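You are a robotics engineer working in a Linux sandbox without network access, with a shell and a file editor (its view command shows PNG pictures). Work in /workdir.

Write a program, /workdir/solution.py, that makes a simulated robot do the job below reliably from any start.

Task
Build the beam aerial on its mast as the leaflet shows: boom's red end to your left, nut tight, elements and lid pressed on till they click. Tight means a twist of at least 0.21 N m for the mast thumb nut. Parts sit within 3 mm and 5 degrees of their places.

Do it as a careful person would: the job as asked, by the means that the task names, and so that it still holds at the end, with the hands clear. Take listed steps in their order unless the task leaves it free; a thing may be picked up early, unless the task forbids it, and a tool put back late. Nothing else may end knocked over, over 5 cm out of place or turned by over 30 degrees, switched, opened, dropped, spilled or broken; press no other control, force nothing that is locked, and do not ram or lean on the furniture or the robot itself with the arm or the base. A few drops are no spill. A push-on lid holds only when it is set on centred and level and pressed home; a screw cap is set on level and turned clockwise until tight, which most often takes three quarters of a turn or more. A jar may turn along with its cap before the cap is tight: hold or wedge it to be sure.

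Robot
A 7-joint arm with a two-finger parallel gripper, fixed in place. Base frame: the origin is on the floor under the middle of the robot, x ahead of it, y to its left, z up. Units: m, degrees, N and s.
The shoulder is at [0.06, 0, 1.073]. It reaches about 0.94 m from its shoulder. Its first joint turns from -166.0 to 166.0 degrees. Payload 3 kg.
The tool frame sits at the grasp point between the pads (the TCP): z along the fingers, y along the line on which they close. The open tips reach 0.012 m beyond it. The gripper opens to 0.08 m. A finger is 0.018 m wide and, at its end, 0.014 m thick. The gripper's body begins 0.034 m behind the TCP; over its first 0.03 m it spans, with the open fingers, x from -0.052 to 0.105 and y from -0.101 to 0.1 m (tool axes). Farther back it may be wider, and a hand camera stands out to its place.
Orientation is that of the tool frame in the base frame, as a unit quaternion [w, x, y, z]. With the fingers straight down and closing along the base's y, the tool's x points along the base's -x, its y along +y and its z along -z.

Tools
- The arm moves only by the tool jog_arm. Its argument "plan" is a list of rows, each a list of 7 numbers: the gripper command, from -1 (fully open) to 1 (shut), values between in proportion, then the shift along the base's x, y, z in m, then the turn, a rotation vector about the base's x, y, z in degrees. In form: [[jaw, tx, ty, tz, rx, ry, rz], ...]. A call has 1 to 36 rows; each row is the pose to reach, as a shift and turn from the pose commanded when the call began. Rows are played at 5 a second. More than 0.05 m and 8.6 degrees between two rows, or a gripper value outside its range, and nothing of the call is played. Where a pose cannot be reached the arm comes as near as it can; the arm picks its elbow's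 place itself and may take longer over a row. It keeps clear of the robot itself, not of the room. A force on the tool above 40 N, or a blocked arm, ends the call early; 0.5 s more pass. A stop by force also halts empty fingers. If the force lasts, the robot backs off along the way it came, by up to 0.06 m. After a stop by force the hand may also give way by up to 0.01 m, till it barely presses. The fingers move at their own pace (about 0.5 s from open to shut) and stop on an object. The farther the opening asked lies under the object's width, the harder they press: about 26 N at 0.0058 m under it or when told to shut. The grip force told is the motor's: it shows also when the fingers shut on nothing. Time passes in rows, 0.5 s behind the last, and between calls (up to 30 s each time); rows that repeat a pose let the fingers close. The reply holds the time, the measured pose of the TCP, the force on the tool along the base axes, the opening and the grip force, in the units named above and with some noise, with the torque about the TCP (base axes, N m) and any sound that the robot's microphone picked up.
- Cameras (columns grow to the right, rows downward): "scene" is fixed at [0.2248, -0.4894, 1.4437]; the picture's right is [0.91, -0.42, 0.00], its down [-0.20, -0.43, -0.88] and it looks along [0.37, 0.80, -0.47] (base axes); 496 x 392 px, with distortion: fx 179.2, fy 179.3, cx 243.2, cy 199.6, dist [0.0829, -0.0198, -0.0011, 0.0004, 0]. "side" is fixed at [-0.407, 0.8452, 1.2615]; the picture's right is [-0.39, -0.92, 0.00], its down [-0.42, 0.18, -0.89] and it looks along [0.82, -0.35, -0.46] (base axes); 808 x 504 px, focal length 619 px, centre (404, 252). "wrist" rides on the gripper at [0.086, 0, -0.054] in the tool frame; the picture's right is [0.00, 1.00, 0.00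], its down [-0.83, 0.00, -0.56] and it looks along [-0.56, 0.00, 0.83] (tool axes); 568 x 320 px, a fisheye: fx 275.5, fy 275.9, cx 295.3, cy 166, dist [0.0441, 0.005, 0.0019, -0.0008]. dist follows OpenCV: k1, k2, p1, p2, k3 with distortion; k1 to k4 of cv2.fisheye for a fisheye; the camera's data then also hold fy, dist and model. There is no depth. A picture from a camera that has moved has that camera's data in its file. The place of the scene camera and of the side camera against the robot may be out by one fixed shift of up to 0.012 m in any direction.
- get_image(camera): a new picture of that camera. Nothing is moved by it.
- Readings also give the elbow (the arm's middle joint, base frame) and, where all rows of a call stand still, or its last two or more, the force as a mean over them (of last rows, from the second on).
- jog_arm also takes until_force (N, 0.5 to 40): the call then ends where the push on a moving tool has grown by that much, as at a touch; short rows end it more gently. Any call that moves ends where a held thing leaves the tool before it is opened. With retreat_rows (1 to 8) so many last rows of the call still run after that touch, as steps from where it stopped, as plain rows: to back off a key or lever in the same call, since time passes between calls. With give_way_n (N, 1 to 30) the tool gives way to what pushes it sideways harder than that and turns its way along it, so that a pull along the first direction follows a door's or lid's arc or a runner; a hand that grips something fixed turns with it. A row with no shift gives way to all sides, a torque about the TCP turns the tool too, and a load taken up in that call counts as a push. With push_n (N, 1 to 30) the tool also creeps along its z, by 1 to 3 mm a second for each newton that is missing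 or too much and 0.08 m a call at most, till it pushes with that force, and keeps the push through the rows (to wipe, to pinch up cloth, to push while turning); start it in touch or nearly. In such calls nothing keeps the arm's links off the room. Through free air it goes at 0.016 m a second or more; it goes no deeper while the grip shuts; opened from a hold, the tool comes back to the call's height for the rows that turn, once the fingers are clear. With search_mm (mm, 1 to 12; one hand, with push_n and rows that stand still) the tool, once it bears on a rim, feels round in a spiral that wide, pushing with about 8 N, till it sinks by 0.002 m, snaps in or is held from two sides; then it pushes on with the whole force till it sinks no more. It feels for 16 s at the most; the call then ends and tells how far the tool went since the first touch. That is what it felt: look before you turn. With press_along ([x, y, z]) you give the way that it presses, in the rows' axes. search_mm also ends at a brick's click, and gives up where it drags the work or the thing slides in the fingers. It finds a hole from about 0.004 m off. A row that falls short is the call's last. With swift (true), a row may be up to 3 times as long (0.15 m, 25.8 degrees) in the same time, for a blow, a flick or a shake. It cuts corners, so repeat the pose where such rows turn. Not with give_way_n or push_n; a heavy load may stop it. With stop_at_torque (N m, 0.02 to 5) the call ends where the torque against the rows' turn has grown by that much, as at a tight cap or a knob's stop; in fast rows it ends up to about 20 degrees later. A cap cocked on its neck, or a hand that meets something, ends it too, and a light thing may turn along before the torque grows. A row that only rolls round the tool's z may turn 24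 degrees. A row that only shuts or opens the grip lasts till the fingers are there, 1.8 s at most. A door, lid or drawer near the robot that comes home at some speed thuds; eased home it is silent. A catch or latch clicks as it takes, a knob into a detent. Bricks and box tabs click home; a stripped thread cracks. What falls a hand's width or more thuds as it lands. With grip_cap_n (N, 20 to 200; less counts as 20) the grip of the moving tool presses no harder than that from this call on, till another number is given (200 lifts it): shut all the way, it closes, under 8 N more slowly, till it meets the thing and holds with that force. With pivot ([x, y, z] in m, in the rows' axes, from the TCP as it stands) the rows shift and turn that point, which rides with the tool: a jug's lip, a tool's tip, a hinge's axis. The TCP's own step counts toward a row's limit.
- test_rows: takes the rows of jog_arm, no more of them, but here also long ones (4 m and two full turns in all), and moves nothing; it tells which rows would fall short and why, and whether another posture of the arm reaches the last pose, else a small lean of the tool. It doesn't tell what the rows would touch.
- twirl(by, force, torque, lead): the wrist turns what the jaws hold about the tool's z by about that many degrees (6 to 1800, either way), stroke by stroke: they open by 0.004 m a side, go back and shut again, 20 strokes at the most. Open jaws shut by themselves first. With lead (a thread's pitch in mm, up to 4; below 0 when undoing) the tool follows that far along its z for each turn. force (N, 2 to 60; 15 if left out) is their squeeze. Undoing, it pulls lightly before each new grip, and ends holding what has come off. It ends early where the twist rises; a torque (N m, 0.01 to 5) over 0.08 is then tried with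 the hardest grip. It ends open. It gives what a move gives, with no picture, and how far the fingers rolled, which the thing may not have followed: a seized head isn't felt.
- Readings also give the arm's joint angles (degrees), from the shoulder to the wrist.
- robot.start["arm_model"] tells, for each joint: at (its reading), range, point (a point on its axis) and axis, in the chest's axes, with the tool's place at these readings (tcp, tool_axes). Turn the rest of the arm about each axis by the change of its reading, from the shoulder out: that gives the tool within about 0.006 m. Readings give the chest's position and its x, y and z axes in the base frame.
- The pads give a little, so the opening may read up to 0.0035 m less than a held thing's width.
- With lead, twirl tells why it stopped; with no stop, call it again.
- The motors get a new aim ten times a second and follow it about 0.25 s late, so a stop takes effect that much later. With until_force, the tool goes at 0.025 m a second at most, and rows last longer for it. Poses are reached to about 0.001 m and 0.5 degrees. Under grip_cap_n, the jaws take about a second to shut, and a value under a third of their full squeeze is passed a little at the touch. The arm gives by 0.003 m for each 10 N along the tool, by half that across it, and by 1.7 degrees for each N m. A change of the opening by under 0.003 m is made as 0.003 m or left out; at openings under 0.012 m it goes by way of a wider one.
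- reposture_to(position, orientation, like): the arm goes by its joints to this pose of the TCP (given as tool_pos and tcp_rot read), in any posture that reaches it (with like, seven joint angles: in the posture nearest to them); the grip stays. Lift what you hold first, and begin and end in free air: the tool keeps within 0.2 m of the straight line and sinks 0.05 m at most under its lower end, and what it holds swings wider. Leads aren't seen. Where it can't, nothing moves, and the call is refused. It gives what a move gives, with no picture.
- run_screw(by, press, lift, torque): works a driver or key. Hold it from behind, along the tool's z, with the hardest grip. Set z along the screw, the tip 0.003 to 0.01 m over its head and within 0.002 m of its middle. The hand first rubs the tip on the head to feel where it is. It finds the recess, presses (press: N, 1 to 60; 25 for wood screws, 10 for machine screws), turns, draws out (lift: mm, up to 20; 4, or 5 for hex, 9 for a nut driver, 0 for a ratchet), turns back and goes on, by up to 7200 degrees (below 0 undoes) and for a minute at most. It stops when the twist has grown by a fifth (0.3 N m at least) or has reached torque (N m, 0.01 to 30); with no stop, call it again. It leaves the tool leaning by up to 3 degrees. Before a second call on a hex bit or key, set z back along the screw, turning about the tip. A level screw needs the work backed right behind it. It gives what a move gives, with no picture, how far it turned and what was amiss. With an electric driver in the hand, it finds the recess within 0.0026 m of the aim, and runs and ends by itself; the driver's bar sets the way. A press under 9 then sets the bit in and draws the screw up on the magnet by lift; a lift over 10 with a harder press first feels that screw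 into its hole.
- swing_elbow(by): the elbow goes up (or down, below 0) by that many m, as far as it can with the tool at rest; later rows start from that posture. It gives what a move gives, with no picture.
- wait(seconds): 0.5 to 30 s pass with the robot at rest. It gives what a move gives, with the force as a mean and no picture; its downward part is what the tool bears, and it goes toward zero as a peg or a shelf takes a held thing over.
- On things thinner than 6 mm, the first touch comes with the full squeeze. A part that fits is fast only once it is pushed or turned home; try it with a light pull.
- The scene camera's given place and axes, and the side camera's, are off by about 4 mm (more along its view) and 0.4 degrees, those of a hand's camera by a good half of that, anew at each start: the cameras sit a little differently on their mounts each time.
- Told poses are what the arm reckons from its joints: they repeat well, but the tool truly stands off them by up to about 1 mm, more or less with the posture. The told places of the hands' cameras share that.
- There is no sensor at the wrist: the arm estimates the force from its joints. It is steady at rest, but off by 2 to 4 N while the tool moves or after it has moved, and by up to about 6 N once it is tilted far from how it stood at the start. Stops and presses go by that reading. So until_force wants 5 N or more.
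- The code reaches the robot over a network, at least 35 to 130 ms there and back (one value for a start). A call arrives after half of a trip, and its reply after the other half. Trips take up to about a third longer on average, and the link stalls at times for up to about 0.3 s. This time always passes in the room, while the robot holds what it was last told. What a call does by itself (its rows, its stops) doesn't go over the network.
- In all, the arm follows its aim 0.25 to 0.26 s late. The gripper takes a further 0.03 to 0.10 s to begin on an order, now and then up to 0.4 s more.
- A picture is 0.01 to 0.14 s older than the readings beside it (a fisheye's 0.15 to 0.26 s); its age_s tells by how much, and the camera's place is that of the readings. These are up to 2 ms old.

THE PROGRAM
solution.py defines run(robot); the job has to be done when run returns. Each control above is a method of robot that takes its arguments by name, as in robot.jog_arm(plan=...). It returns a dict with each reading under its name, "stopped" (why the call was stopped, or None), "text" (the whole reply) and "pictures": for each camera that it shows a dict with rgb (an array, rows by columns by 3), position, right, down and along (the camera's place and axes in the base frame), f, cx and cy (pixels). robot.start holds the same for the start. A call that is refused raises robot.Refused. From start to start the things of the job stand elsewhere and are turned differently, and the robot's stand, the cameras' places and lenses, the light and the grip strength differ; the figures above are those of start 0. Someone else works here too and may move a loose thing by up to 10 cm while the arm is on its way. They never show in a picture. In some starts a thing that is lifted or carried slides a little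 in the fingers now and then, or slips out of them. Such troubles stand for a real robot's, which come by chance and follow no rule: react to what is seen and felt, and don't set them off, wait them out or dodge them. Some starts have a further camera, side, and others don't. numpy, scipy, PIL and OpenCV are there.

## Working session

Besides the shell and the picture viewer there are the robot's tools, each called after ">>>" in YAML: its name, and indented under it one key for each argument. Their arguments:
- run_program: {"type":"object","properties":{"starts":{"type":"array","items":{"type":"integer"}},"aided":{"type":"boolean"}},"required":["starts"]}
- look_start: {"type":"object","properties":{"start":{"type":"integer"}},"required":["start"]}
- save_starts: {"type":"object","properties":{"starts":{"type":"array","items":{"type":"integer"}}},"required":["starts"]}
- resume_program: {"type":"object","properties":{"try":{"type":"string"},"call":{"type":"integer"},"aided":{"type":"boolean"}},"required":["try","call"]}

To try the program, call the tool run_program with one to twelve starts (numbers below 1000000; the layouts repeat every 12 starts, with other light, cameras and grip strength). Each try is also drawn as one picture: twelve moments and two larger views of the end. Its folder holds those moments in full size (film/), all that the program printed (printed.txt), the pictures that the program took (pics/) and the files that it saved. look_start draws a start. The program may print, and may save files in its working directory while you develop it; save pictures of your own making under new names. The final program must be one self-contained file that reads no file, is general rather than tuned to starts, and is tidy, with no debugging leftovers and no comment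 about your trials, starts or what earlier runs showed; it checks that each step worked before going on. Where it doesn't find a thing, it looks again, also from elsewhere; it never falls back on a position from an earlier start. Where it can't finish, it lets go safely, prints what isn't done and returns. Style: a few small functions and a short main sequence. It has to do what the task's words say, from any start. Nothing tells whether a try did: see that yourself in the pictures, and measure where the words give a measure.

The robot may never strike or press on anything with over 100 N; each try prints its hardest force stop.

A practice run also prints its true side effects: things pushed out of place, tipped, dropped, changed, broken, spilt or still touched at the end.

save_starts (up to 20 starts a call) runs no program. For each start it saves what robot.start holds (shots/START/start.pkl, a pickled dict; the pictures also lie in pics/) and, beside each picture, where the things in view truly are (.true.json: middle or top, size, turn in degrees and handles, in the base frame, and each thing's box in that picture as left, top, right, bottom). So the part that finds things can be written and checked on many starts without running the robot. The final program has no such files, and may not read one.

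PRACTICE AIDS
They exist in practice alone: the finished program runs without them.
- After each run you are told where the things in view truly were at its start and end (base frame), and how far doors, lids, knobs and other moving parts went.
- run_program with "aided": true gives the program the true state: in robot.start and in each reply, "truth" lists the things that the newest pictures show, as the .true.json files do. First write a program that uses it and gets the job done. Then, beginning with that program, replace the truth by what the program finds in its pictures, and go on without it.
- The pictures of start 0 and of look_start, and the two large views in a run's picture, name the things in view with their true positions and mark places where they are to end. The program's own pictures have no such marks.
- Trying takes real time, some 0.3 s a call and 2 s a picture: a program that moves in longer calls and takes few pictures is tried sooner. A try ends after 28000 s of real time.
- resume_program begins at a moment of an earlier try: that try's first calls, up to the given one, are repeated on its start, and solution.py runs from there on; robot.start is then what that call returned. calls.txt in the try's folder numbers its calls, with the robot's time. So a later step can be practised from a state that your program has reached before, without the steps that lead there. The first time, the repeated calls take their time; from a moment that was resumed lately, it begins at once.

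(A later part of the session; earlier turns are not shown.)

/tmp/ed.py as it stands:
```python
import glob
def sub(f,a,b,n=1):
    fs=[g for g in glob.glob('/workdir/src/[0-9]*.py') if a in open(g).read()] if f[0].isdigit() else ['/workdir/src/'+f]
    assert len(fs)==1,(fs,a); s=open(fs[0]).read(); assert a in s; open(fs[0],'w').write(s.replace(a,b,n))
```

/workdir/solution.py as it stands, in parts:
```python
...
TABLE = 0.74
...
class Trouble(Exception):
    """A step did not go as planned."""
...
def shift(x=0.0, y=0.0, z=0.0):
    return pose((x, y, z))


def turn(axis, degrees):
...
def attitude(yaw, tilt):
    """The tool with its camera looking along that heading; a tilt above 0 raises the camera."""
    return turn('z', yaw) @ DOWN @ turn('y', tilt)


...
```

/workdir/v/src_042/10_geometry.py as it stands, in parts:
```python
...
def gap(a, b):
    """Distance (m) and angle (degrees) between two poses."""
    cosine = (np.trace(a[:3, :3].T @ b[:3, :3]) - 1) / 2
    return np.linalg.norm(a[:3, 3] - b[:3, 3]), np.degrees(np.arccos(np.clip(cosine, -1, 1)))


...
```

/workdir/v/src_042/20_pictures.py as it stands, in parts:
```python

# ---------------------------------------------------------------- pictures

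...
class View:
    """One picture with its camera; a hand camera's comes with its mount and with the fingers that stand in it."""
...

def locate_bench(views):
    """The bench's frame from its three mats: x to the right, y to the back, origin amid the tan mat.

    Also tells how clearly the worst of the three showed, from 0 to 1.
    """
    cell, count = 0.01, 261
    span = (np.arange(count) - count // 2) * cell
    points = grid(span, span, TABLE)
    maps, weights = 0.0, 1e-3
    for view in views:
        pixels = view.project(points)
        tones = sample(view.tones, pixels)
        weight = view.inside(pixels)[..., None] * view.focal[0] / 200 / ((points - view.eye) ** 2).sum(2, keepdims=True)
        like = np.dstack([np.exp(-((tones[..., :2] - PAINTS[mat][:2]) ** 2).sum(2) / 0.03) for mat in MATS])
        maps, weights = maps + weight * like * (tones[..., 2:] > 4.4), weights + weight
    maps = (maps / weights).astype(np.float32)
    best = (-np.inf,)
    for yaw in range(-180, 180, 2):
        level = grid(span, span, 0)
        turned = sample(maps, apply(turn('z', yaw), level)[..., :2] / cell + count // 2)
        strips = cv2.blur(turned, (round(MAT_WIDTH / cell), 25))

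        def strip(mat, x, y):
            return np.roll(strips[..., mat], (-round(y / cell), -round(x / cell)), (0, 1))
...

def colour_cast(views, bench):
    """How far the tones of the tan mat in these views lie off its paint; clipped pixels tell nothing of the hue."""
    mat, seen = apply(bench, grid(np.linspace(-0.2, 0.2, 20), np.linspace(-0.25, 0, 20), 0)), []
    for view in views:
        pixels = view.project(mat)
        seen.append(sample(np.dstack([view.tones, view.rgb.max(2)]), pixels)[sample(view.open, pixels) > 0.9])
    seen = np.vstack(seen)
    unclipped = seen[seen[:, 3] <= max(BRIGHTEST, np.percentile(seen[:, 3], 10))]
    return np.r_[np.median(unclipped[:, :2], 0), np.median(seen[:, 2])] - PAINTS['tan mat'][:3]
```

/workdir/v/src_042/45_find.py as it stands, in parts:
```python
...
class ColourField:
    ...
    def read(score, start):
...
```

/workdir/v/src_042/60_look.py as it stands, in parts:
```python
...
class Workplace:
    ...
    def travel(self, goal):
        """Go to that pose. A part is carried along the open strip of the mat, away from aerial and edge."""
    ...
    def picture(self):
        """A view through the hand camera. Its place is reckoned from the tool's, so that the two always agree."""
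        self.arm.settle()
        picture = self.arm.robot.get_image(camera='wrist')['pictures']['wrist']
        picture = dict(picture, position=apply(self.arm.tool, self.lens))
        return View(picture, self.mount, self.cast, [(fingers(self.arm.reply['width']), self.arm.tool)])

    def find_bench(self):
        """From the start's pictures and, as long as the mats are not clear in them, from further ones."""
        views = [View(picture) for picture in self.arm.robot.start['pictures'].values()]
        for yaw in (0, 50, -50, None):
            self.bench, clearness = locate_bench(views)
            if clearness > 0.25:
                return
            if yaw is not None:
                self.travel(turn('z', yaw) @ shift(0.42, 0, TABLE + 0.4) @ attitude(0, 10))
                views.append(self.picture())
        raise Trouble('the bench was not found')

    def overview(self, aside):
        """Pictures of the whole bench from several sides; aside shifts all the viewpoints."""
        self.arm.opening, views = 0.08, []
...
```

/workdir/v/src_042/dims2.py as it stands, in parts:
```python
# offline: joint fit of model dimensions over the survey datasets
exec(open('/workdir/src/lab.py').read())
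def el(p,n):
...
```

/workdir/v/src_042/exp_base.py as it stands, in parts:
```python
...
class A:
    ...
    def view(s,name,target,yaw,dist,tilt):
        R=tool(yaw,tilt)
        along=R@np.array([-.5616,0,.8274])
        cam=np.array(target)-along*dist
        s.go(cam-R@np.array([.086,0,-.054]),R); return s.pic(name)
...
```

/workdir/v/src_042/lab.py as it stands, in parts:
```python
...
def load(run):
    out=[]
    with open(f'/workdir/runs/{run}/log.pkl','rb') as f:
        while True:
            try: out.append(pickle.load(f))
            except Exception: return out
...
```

>>> run_program:
  starts: [219,259,254,212,264,312]
  aided: true

```text
start 219: the program ran to its end; ended at 1353 s after 630 calls; force stops 0; side effects: none; picture: runs/043_start219/film.png
truly, at the start (base frame, m): aerial boom middle [0.32, 0.425, 0.747], turned -41.0 degrees; mast thumb nut middle [0.667, 0.496, 0.747], turned -88.0 degrees; white reflector element middle [0.538, 0.443, 0.75], turned 145.0 degrees; black dipole element middle [0.376, 0.536, 0.757], turned -40.0 degrees; red director element middle [0.554, 0.306, 0.75], turned 143.0 degrees; orange director element middle [0.251, 0.664, 0.75], turned -48.0 degrees; yellow director element middle [0.469, 0.47, 0.75], turned -31.0 degrees; green director element middle [0.353, 0.628, 0.753], turned -25.0 degrees; blue director element middle [0.539, 0.372, 0.753], turned -42.0 degrees; purple director element middle [0.412, 0.497, 0.753], turned -50.0 degrees; dipole lid middle [0.478, 0.686, 0.746], turned 61.0 degrees; swab tube middle [0.651, 0.156, 0.783], turned -35.0 degrees
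truly, at the end (base frame, m): aerial boom middle [0.532, 0.579, 0.807], turned -44.0 degrees; mast thumb nut middle [0.534, 0.576, 0.822], turned -4.0 degrees; white reflector element middle [0.407, 0.701, 0.817], turned -44.0 degrees; black dipole element middle [0.44, 0.668, 0.821], turned -44.0 degrees; red director element middle [0.473, 0.636, 0.817], turned 136.0 degrees; orange director element middle [0.504, 0.606, 0.817], turned -44.0 degrees; yellow director element middle [0.564, 0.547, 0.817], turned -44.0 degrees; green director element middle [0.597, 0.515, 0.817], turned -45.0 degrees; blue director element middle [0.63, 0.483, 0.817], turned -44.0 degrees; purple director element middle [0.663, 0.451, 0.817], turned -44.0 degrees; dipole lid middle [0.44, 0.668, 0.836], turned 135.0 degrees; blue test plug middle [0.258, 0.772, 0.746], turned -45.0 degrees; beam aerial leaflet middle [0.741, 0.711, 0.873], turned -51.0 degrees; blue test plug middle [0.221, 0.809, 0.746], turned -45.0 degrees; blue test lead middle [0.154, 0.706, 0.743]; black test plug middle [0.183, 0.847, 0.746], turned -45.0 degrees
the bench was not found; looking again
The nut is tight at 0.3 N m.
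the part slipped out of the fingers; looking again
the fingers missed the white part; looking again
the white part did not stay as it was set down; looking again
The aerial is built.

start 259: the program ran to its end; ended at 948 s after 465 calls; force stops 0; side effects: none; picture: runs/043_start259/film.png
truly, at the start (base frame, m): aerial boom middle [0.408, 0.377, 0.747], turned 3.0 degrees; mast thumb nut middle [0.691, 0.569, 0.747], turned 174.0 degrees; white reflector element middle [0.521, 0.582, 0.753], turned 4.0 degrees; black dipole element middle [0.317, 0.48, 0.757], turned 5.0 degrees; red director element middle [0.666, 0.457, 0.75], turned -166.0 degrees; orange director element middle [0.187, 0.565, 0.75], turned 25.0 degrees; yellow director element middle [0.446, 0.532, 0.75], turned -7.0 degrees; green director element middle [0.248, 0.504, 0.753], turned -2.0 degrees; blue director element middle [0.576, 0.61, 0.753], turned -9.0 degrees; purple director element middle [0.385, 0.496, 0.753], turned -4.0 degrees; dipole lid middle [0.274, 0.75, 0.746], turned -39.0 degrees
truly, at the end (base frame, m): aerial boom middle [0.416, 0.635, 0.807], turned -1.0 degrees; mast thumb nut middle [0.42, 0.635, 0.822], turned 161.0 degrees; white reflector element middle [0.242, 0.638, 0.817], turned -1.0 degrees; black dipole element middle [0.288, 0.637, 0.821], turned -1.0 degrees; red director element middle [0.334, 0.636, 0.817], turned -2.0 degrees; orange director element middle [0.378, 0.636, 0.817], turned -1.0 degrees; yellow director element middle [0.462, 0.634, 0.817], turned -1.0 degrees; green director element middle [0.508, 0.634, 0.817], turned -1.0 degrees; blue director element middle [0.554, 0.633, 0.817], turned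 179.0 degrees; purple director element middle [0.6, 0.632, 0.817], turned -1.0 degrees; dipole lid middle [0.288, 0.637, 0.836], turned 179.0 degrees; blue test plug middle [0.086, 0.578, 0.746], turned 0.0 degrees; blue test plug middle [0.034, 0.578, 0.746], turned 0.0 degrees; beam aerial leaflet middle [0.551, 0.823, 0.873], turned -2.0 degrees; blue test lead middle [0.06, 0.458, 0.743]; black test plug middle [-0.019, 0.578, 0.746], turned 0.0 degrees
The nut is tight at 0.26 N m.
the orange part has shifted in the fingers; looking again
The aerial is built.

start 254: the program ran to its end; ended at 951 s after 444 calls; force stops 0; side effects: none; picture: runs/043_start254/film.png
truly, at the start (base frame, m): aerial boom middle [0.211, 0.464, 0.747], turned -43.0 degrees; mast thumb nut middle [0.589, 0.503, 0.747], turned -138.0 degrees; white reflector element middle [0.343, 0.484, 0.753], turned -49.0 degrees; black dipole element middle [0.244, 0.607, 0.757], turned -42.0 degrees; red director element middle [0.461, 0.324, 0.75], turned 53.0 degrees; orange director element middle [0.088, 0.728, 0.75], turned 13.0 degrees; yellow director element middle [0.363, 0.586, 0.753], turned -52.0 degrees; green director element middle [0.248, 0.735, 0.75], turned -13.0 degrees; blue director element middle [0.471, 0.437, 0.75], turned -148.0 degrees; purple director element middle [0.268, 0.56, 0.753], turned -52.0 degrees; dipole lid middle [0.154, 0.778, 0.746], turned -152.0 degrees
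truly, at the end (base frame, m): aerial boom middle [0.39, 0.649, 0.807], turned -44.0 degrees; mast thumb nut middle [0.392, 0.647, 0.822], turned -56.0 degrees; white reflector element middle [0.264, 0.77, 0.817], turned -44.0 degrees; black dipole element middle [0.297, 0.738, 0.821], turned -44.0 degrees; red director element middle [0.331, 0.706, 0.817], turned 137.0 degrees; orange director element middle [0.362, 0.676, 0.817], turned -44.0 degrees; yellow director element middle [0.423, 0.618, 0.817], turned 136.0 degrees; green director element middle [0.456, 0.586, 0.817], turned -44.0 degrees; blue director element middle [0.489, 0.554, 0.817], turned 136.0 degrees; purple director element middle [0.523, 0.522, 0.817], turned -44.0 degrees; dipole lid middle [0.297, 0.738, 0.836], turned -44.0 degrees; beam aerial leaflet middle [0.492, 0.791, 0.873], turned -29.0 degrees; blue test plug middle [0.116, 0.843, 0.746], turned -45.0 degrees; blue test plug middle [0.08, 0.88, 0.746], turned -45.0 degrees; blue test lead middle [0.013, 0.777, 0.743]; black test plug middle [0.042, 0.917, 0.746], turned -45.0 degrees
The nut is tight at 0.26 N m.
The aerial is built.

start 212: the program ran to its end; ended at 1014 s after 483 calls; force stops 0; side effects: none; picture: runs/043_start212/film.png
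truly, at the start (base frame, m): aerial boom middle [0.476, 0.293, 0.747], turned -89.0 degrees; mast thumb nut middle [0.767, 0.025, 0.747], turned 46.0 degrees; white reflector element middle [0.63, 0.15, 0.75], turned 83.0 degrees; black dipole element middle [0.619, 0.319, 0.757], turned -93.0 degrees; red director element middle [0.508, -0.006, 0.75], turned 161.0 degrees; orange director element middle [0.665, 0.459, 0.75], turned -46.0 degrees; yellow director element middle [0.555, 0.242, 0.753], turned -99.0 degrees; green director element middle [0.554, 0.397, 0.753], turned -95.0 degrees; blue director element middle [0.642, 0.072, 0.75], turned 85.0 degrees; purple director element middle [0.666, 0.257, 0.75], turned 104.0 degrees; dipole lid middle [0.808, 0.46, 0.746], turned 110.0 degrees
truly, at the end (base frame, m): aerial boom middle [0.735, 0.234, 0.807], turned -89.0 degrees; mast thumb nut middle [0.735, 0.23, 0.822], turned -145.0 degrees; white reflector element middle [0.732, 0.408, 0.817], turned -90.0 degrees; black dipole element middle [0.732, 0.362, 0.821], turned -89.0 degrees; red director element middle [0.733, 0.316, 0.817], turned 91.0 degrees; orange director element middle [0.734, 0.272, 0.817], turned -89.0 degrees; yellow director element middle [0.736, 0.188, 0.817], turned -89.0 degrees; green director element middle [0.736, 0.142, 0.817], turned -89.0 degrees; blue director element middle [0.737, 0.096, 0.817], turned -89.0 degrees; purple director element middle [0.738, 0.05, 0.817], turned -89.0 degrees; dipole lid middle [0.732, 0.362, 0.836], turned 91.0 degrees; beam aerial leaflet middle [0.927, 0.19, 0.873], turned -92.0 degrees; blue test plug middle [0.678, 0.564, 0.746], turned -90.0 degrees; blue test plug middle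 [0.678, 0.616, 0.746], turned -90.0 degrees; blue test lead middle [0.558, 0.59, 0.743]; black test plug middle [0.678, 0.669, 0.746], turned -90.0 degrees
The nut is tight at 0.22 N m.
The aerial is built.

start 264: the program ran to its end; ended at 1143 s after 528 calls; force stops 0; side effects: none; picture: runs/043_start264/film.png
truly, at the start (base frame, m): aerial boom middle [0.25, 0.528, 0.747], turned -45.0 degrees; mast thumb nut middle [0.513, 0.441, 0.747], turned -72.0 degrees; white reflector element middle [0.395, 0.514, 0.753], turned -51.0 degrees; black dipole element middle [0.266, 0.643, 0.757], turned -42.0 degrees; red director element middle [0.441, 0.353, 0.75], turned 104.0 degrees; orange director element middle [0.15, 0.743, 0.75], turned -179.0 degrees; yellow director element middle [0.341, 0.544, 0.753], turned -58.0 degrees; green director element middle [0.305, 0.778, 0.753], turned -53.0 degrees; blue director element middle [0.422, 0.63, 0.753], turned -39.0 degrees; purple director element middle [0.328, 0.619, 0.753], turned -61.0 degrees; dipole lid middle [0.231, 0.841, 0.746], turned -154.0 degrees
truly, at the end (base frame, m): aerial boom middle [0.425, 0.684, 0.807], turned -45.0 degrees; mast thumb nut middle [0.428, 0.682, 0.822], turned -36.0 degrees; white reflector element middle [0.303, 0.809, 0.817], turned 135.0 degrees; black dipole element middle [0.335, 0.776, 0.821], turned -45.0 degrees; red director element middle [0.367, 0.743, 0.817], turned 135.0 degrees; orange director element middle [0.398, 0.712, 0.817], turned -46.0 degrees; yellow director element middle [0.457, 0.652, 0.817], turned -45.0 degrees; green director element middle [0.49, 0.619, 0.817], turned 135.0 degrees; blue director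 element middle [0.522, 0.587, 0.817], turned 135.0 degrees; purple director element middle [0.554, 0.554, 0.817], turned -45.0 degrees; dipole lid middle [0.335, 0.776, 0.836], turned -45.0 degrees; beam aerial leaflet middle [0.582, 0.844, 0.873], turned -34.0 degrees; blue test plug middle [0.152, 0.879, 0.746], turned -45.0 degrees; blue test plug middle [0.115, 0.915, 0.746], turned -45.0 degrees; blue test lead middle [0.048, 0.812, 0.743]; black test plug middle [0.077, 0.953, 0.746], turned -45.0 degrees
the part slipped out of the fingers; looking again
the part slipped out of the fingers; looking again
The nut is tight at 0.3 N m.
the part slipped out of the fingers; looking again
The aerial is built.

start 312: the program ran to its end; ended at 821 s after 384 calls; force stops 0; side effects: none; picture: runs/043_start312/film.png
truly, at the start (base frame, m): aerial boom middle [0.25, 0.528, 0.747], turned -45.0 degrees; mast thumb nut middle [0.513, 0.441, 0.747], turned -72.0 degrees; white reflector element middle [0.395, 0.514, 0.753], turned -51.0 degrees; black dipole element middle [0.266, 0.643, 0.757], turned -42.0 degrees; red director element middle [0.441, 0.353, 0.75], turned 104.0 degrees; orange director element middle [0.15, 0.743, 0.75], turned -179.0 degrees; yellow director element middle [0.341, 0.544, 0.753], turned -58.0 degrees; green director element middle [0.305, 0.778, 0.753], turned -53.0 degrees; blue director element middle [0.422, 0.63, 0.753], turned -39.0 degrees; purple director element middle [0.328, 0.619, 0.753], turned -61.0 degrees; dipole lid middle [0.231, 0.841, 0.746], turned -154.0 degrees
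truly, at the end (base frame, m): aerial boom middle [0.426, 0.685, 0.807], turned -45.0 degrees; mast thumb nut middle [0.428, 0.682, 0.822], turned -27.0 degrees; white reflector element middle [0.301, 0.807, 0.817], turned -44.0 degrees; black dipole element middle [0.334, 0.775, 0.821], turned -45.0 degrees; red director element middle [0.367, 0.742, 0.817], turned -45.0 degrees; orange director element middle [0.398, 0.712, 0.817], turned -45.0 degrees; yellow director element middle [0.458, 0.653, 0.817], turned -45.0 degrees; green director element middle [0.491, 0.62, 0.817], turned 135.0 degrees; blue director element middle [0.524, 0.588, 0.817], turned -45.0 degrees; purple director element middle [0.557, 0.556, 0.817], turned -45.0 degrees; dipole lid middle [0.334, 0.775, 0.836], turned -45.0 degrees; beam aerial leaflet middle [0.582, 0.844, 0.873], turned -34.0 degrees; blue test plug middle [0.152, 0.879, 0.746], turned -45.0 degrees; blue test plug middle [0.115, 0.915, 0.746], turned -45.0 degrees; blue test lead middle [0.048, 0.812, 0.743]; black test plug middle [0.077, 0.953, 0.746], turned -45.0 degrees
The nut is tight at 0.3 N m.
the part slipped out of the fingers; looking again
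The aerial is built.
```

```bash
cd /workdir && cat > /tmp/lb.py <<'E'
import sys,re,json
exec(open('/workdir/src/lab.py').read())
src=open('/workdir/src/20_pictures.py').read()
a=src.index('def locate_bench'); b=src.index('def colour_cast')
old=locate_bench
exec(src[a:b].replace("(tones[..., 2:] > 4.4)","(tones[..., 2:] > min(4.4, np.median(view.tones[..., 2])))").replace('def locate_bench','def new'))
fs=sorted(glob.glob('/workdir/shots/*/start.pkl'),key=lambda f:int(f.split('/')[-2]))[int(sys.argv[1])::2]
for f in fs:
    n=int(f.split('/')[-2]); q=pickle.load(open(f,'rb')); V=[View(p) for p in q['pictures'].values()]
    true=pickle.load(open(f'/workdir/v/world{n%12}.pkl','rb'))[0]
    (B0,c0),(B1,c1)=old(V),new(V)
    print(n,len(V),f'{c0:.2f} {gap(B0,true)[0]*1e3:.0f} {gap(B0,true)[1]:.0f} | {c1:.2f} {gap(B1,true)[0]*1e3:.0f} {gap(B1,true)[1]:.0f}',flush=True)
E
export OMP_NUM_THREADS=1; (python3 /tmp/lb.py 0 > /tmp/o1 & python3 /tmp/lb.py 1 > /tmp/o2; wait); cat /tmp/o1 /tmp/o2 | sort -k3 -n | head -12; echo; cat /tmp/o1 /tmp/o2 | sort -k7 -n | head -6; echo;  cat /tmp/o1 /tmp/o2 | sort -k8 -n | tail -5;  cat /tmp/o1 /tmp/o2 | sort -k4 -n | tail -3; grep -B4 TROUBLE runs/043_start259/trace.txt runs/043_start219/trace.txt | cut -c1-170
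```

```text
267 3 0.10 12 2 | 0.10 12 2
315 3 0.10 21 2 | 0.10 21 2
27 3 0.11 13 2 | 0.11 13 2
219 3 0.12 10 0 | 0.50 10 0
305 3 0.14 10 0 | 0.14 10 0
221 3 0.15 0 0 | 0.15 0 0
252 3 0.15 14 0 | 0.15 14 0
318 3 0.15 25 2 | 0.15 25 2
239 3 0.17 12 2 | 0.17 12 2
269 3 0.17 10 0 | 0.17 10 0
251 3 0.18 12 2 | 0.18 12 2
258 3 0.18 15 2 | 0.18 15 2

267 3 0.10 12 2 | 0.10 12 2
315 3 0.10 21 2 | 0.10 21 2
27 3 0.11 13 2 | 0.11 13 2
305 3 0.14 10 0 | 0.14 10 0
221 3 0.15 0 0 | 0.15 0 0
252 3 0.15 14 0 | 0.15 14 0

284 3 0.40 20 0 | 0.40 20 0
308 3 0.44 20 0 | 0.44 20 0
315 3 0.10 21 2 | 0.10 21 2
215 3 0.65 23 4 | 0.65 23 4
318 3 0.15 25 2 | 0.15 25 2
315 3 0.10 21 2 | 0.10 21 2
215 3 0.65 23 4 | 0.65 23 4
318 3 0.15 25 2 | 0.15 25 2
runs/043_start259/trace.txt-234 577 grip orange -0.1mm 28.70 [-0.9 -0.2 -0.6][ 0.4 -0.2 -0. ]
runs/043_start259/trace.txt-236 578 refit orange 0.60 130.40 [0.  0.3 1. ][ 0.7  0.  -0. ]
runs/043_start259/trace.txt-237 580 route 9 0.07 1.36 10.2mm
runs/043_start259/trace.txt-240 584 refit orange 0.17 108.40 [-0.7 -0.1  0.3][ 0.  -1.   0.1]
runs/043_start259/trace.txt:240 584 TROUBLE the orange part has shifted in the fingers
--
runs/043_start219/trace.txt-0 0 route 6 0.39 2.00 17.0mm
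runs/043_start219/trace.txt-3 4 route 13 0.40 2.00 17.0mm
runs/043_start219/trace.txt-6 10 route 23 0.40 1.68 17.0mm
runs/043_start219/trace.txt:9 17 TROUBLE the bench was not found
--
runs/043_start219/trace.txt-122 405 route 7 0.10 1.19 17.0mm
runs/043_start219/trace.txt-125 411 refit white 0.65 216.60 [-0.  -0.2  0.2][-0.3 -0.  -0. ]
runs/043_start219/trace.txt-128 416 grip white 0.0mm 37.20 [-0.1  0.4  0. ][ 0.1 -0.2  0. ]
runs/043_start219/trace.txt-130 417 refit white 0.53 168.60 [ 0.  -0.4  0.2][-0.2 -0.  -0. ]
runs/043_start219/trace.txt:131 419 TROUBLE the part slipped out of the fingers
--
runs/043_start219/trace.txt-157 457 move white rest 1 lean 0 0 w24 a54.00000000000001 open 54 38 cost 0.0 0.0
runs/043_start219/trace.txt-157 457 route 13 0.12 2.00 17.0mm
runs/043_start219/trace.txt-160 493 refit white 0.62 224.20 [-0.   0.   0.1][-0.4  0.   0. ]
runs/043_start219/trace.txt-163 498 grip white -22.1mm 36.50 [-0.9 -0.3  0. ][ 0.1 -0.5  0.2]
runs/043_start219/trace.txt:163 498 TROUBLE the fingers missed the white part
--
runs/043_start219/trace.txt-245 696 refit white 0.19 151.20 [-0.   0.5 -0.2][0.4 0.  0. ]
runs/043_start219/trace.txt-246 698 route 9 0.07 2.00 17.0mm
runs/043_start219/trace.txt-251 706 down white True [ 0.6 -0.3 -0.3][0. 0. 0.]
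runs/043_start219/trace.txt-255 710 refit white 0.15 220.80 [ 0.   0.4 -0.1][ 0.2 -0.   0. ]
runs/043_start219/trace.txt:255 710 TROUBLE the white part did not stay as it was set down
```

```bash
cd /workdir && python3 - <<'E'
exec(open('/tmp/ed.py').read())
sub('20_pictures.py',"""        maps, weights = maps + weight * like * (tones[..., 2:] > 4.4), weights + weight
""","""        is_light = tones[..., 2:] > min(4.4, np.median(view.tones[..., 2]))
        maps, weights = maps + weight * like * is_light, weights + weight
""")
sub('60_look.py',"""        for yaw in (0, 50, -50, None):
            self.bench, clearness = locate_bench(views)
            if clearness > 0.25:
                return
            if yaw is not None:
                self.travel(turn('z', yaw) @ shift(0.42, 0, TABLE + 0.4) @ attitude(0, 10))
                views.append(self.picture())
        raise Trouble('the bench was not found')
""","""        bench, clearness = locate_bench(views)
        for yaw in (0, 50, -50):
            if clearness < 0.25:
                self.travel(turn('z', yaw) @ shift(0.42, 0, TABLE + 0.4) @ attitude(0, 10))
                views.append(self.picture())
                bench, clearness = locate_bench(views)
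        if clearness < 0.05:
            raise Trouble('the bench was not found')
        self.bench = bench
""")
E
./build.sh final && awk 'length>120' solution.py | wc -l; grep -n -i -E "trace|checkpoint|pickle|open\(|truth|debug|start [0-9]|run [0-9]" solution.py; python3 - <<'E'
import ast,re
s=open('/workdir/solution.py').read(); t=ast.parse(s)
names=[n.name for n in ast.walk(t) if isinstance(n,(ast.FunctionDef,ast.ClassDef))]
for n in t.body:
    if isinstance(n,ast.Assign):
        names+=[x.id for tg in n.targets for x in ast.walk(tg) if isinstance(x,ast.Name)]
    if isinstance(n,(ast.Import,ast.ImportFrom)): names+=[a.asname or a.name for a in n.names]
print('unused:',[n for n in names if len(re.findall(r'\b'+n+r'\b',s))<2])
E
sed -n '/^def mount_nut/,$p' solution.py; rm -rf v/src_044; cp -r src v/src_044; cp solution.py v/sol_044.py
```

```text
1524 solution.py
0
76:    cosine = (np.trace(a[:3, :3].T @ b[:3, :3]) - 1) / 2
unused: []
def mount_nut(place, move):
    """Set the nut on the stud's thread, run it down, and pull it tight: as hard as the pads bear, 0.22 N m at least."""
    arm = place.arm
    seat = fit_on(place, move, 15 * MM, 10, lambda height: 1 * MM < height < 9 * MM)
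    grip_point, place.held = (seat @ inverse(place.load))[:3, 3], None

    def twirl(by, torque):
        arm.note(arm.robot.twirl(by=by, force=20, torque=torque, lead=1.0))
        arm.opening = max(arm.reply['width'], move.place.opening)
        if 'nothing' in (arm.stopped or ''):
            raise Trouble('the nut fell off the stud')
        return 'torque' in (arm.stopped or '')

    for _ in range(16):
        is_down = twirl(540, 0.12)
        arm.move(shift(z=grip_point[2] + 4 * MM - arm.tool[2, 3]) @ arm.tool, step=0.003)
        for torque in (0.3, 0.26, 0.22) if is_down else ():
            if twirl(60, torque):
                print(f'The nut is tight at {torque} N m.')
                return seat
    raise Trouble('the nut did not come tight')


def press_on(place, move):
    clicks = place.arm.clicks
    return fit_on(place, move, 14 * MM, 25, lambda _: place.arm.clicks > clicks)


def carry_out(place, move):
    way_back = Move(move.thing, move.grip, move.thing.pose, False, move.place, move.pick)
    take(place, move)
    if not move.mounts:
        return set_down(place, move)
    seat = {'boom': mount_boom, 'nut': mount_nut}.get(move.thing.name, press_on)(place, move)
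    move.thing.is_loose, move.thing.way_back = False, way_back
    let_go(place, max(move.place.opening, place.arm.opening), move.place.empty[-1])
    move.thing.pose = seat


# ---------------------------------------------------------------- the job

def check_boom(place):
    """A boom that has tumbled may be upside down. It looks the same then, but no element clicks onto it.

    In that case take the nut off again, and count the boom as lying on its side: it is then tipped over twice.
    """
    boom, nut = place.things['boom'], place.things['nut']
    if boom.is_doubted and not boom.is_loose:
        if not nut.is_loose:
            carry_out(place, nut.way_back)
        boom.is_loose, boom.pose = True, boom.pose @ shift(0, 7.4 * MM, 7.4 * MM) @ turn('x', 90)


def build(place):
    """Mount part after part; eight troubles with one part end the job.

    Look again after a trouble, after laying the boom down, and after righting a part whose top and bottom look alike.
    """
    troubles, must_look = collections.Counter(), True
    while todo := place.planner.todo:
        try:
            if must_look:
                place.survey(is_thorough=troubles[todo[0]] % 3 == 2)
            check_boom(place)
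            move = place.planner.next_move()
            is_unsure = move.thing.name in PLAIN and move.thing.rest != 0
            carry_out(place, move)
            must_look = is_unsure and move.thing.rest == 0 or move.thing.name == 'boom' and not move.mounts
            place.is_fresh = False
        except (Trouble, place.arm.robot.Refused) as trouble:
            print(f'{trouble}; looking again')
            get_clear(place)
            troubles[todo[0]] += 1
            must_look = True
            if troubles[todo[0]] == 8:
                return


def run(robot):
    place = Workplace(robot)
    build(place)
    with contextlib.suppress(Trouble, robot.Refused):
        place.arm.move(within_reach(shift(z=0.08) @ place.arm.tool))
    left = [thing.name for thing in place.planner.todo]
    print('Not mounted: ' + ', '.join(left) if left else 'The aerial is built.')
```

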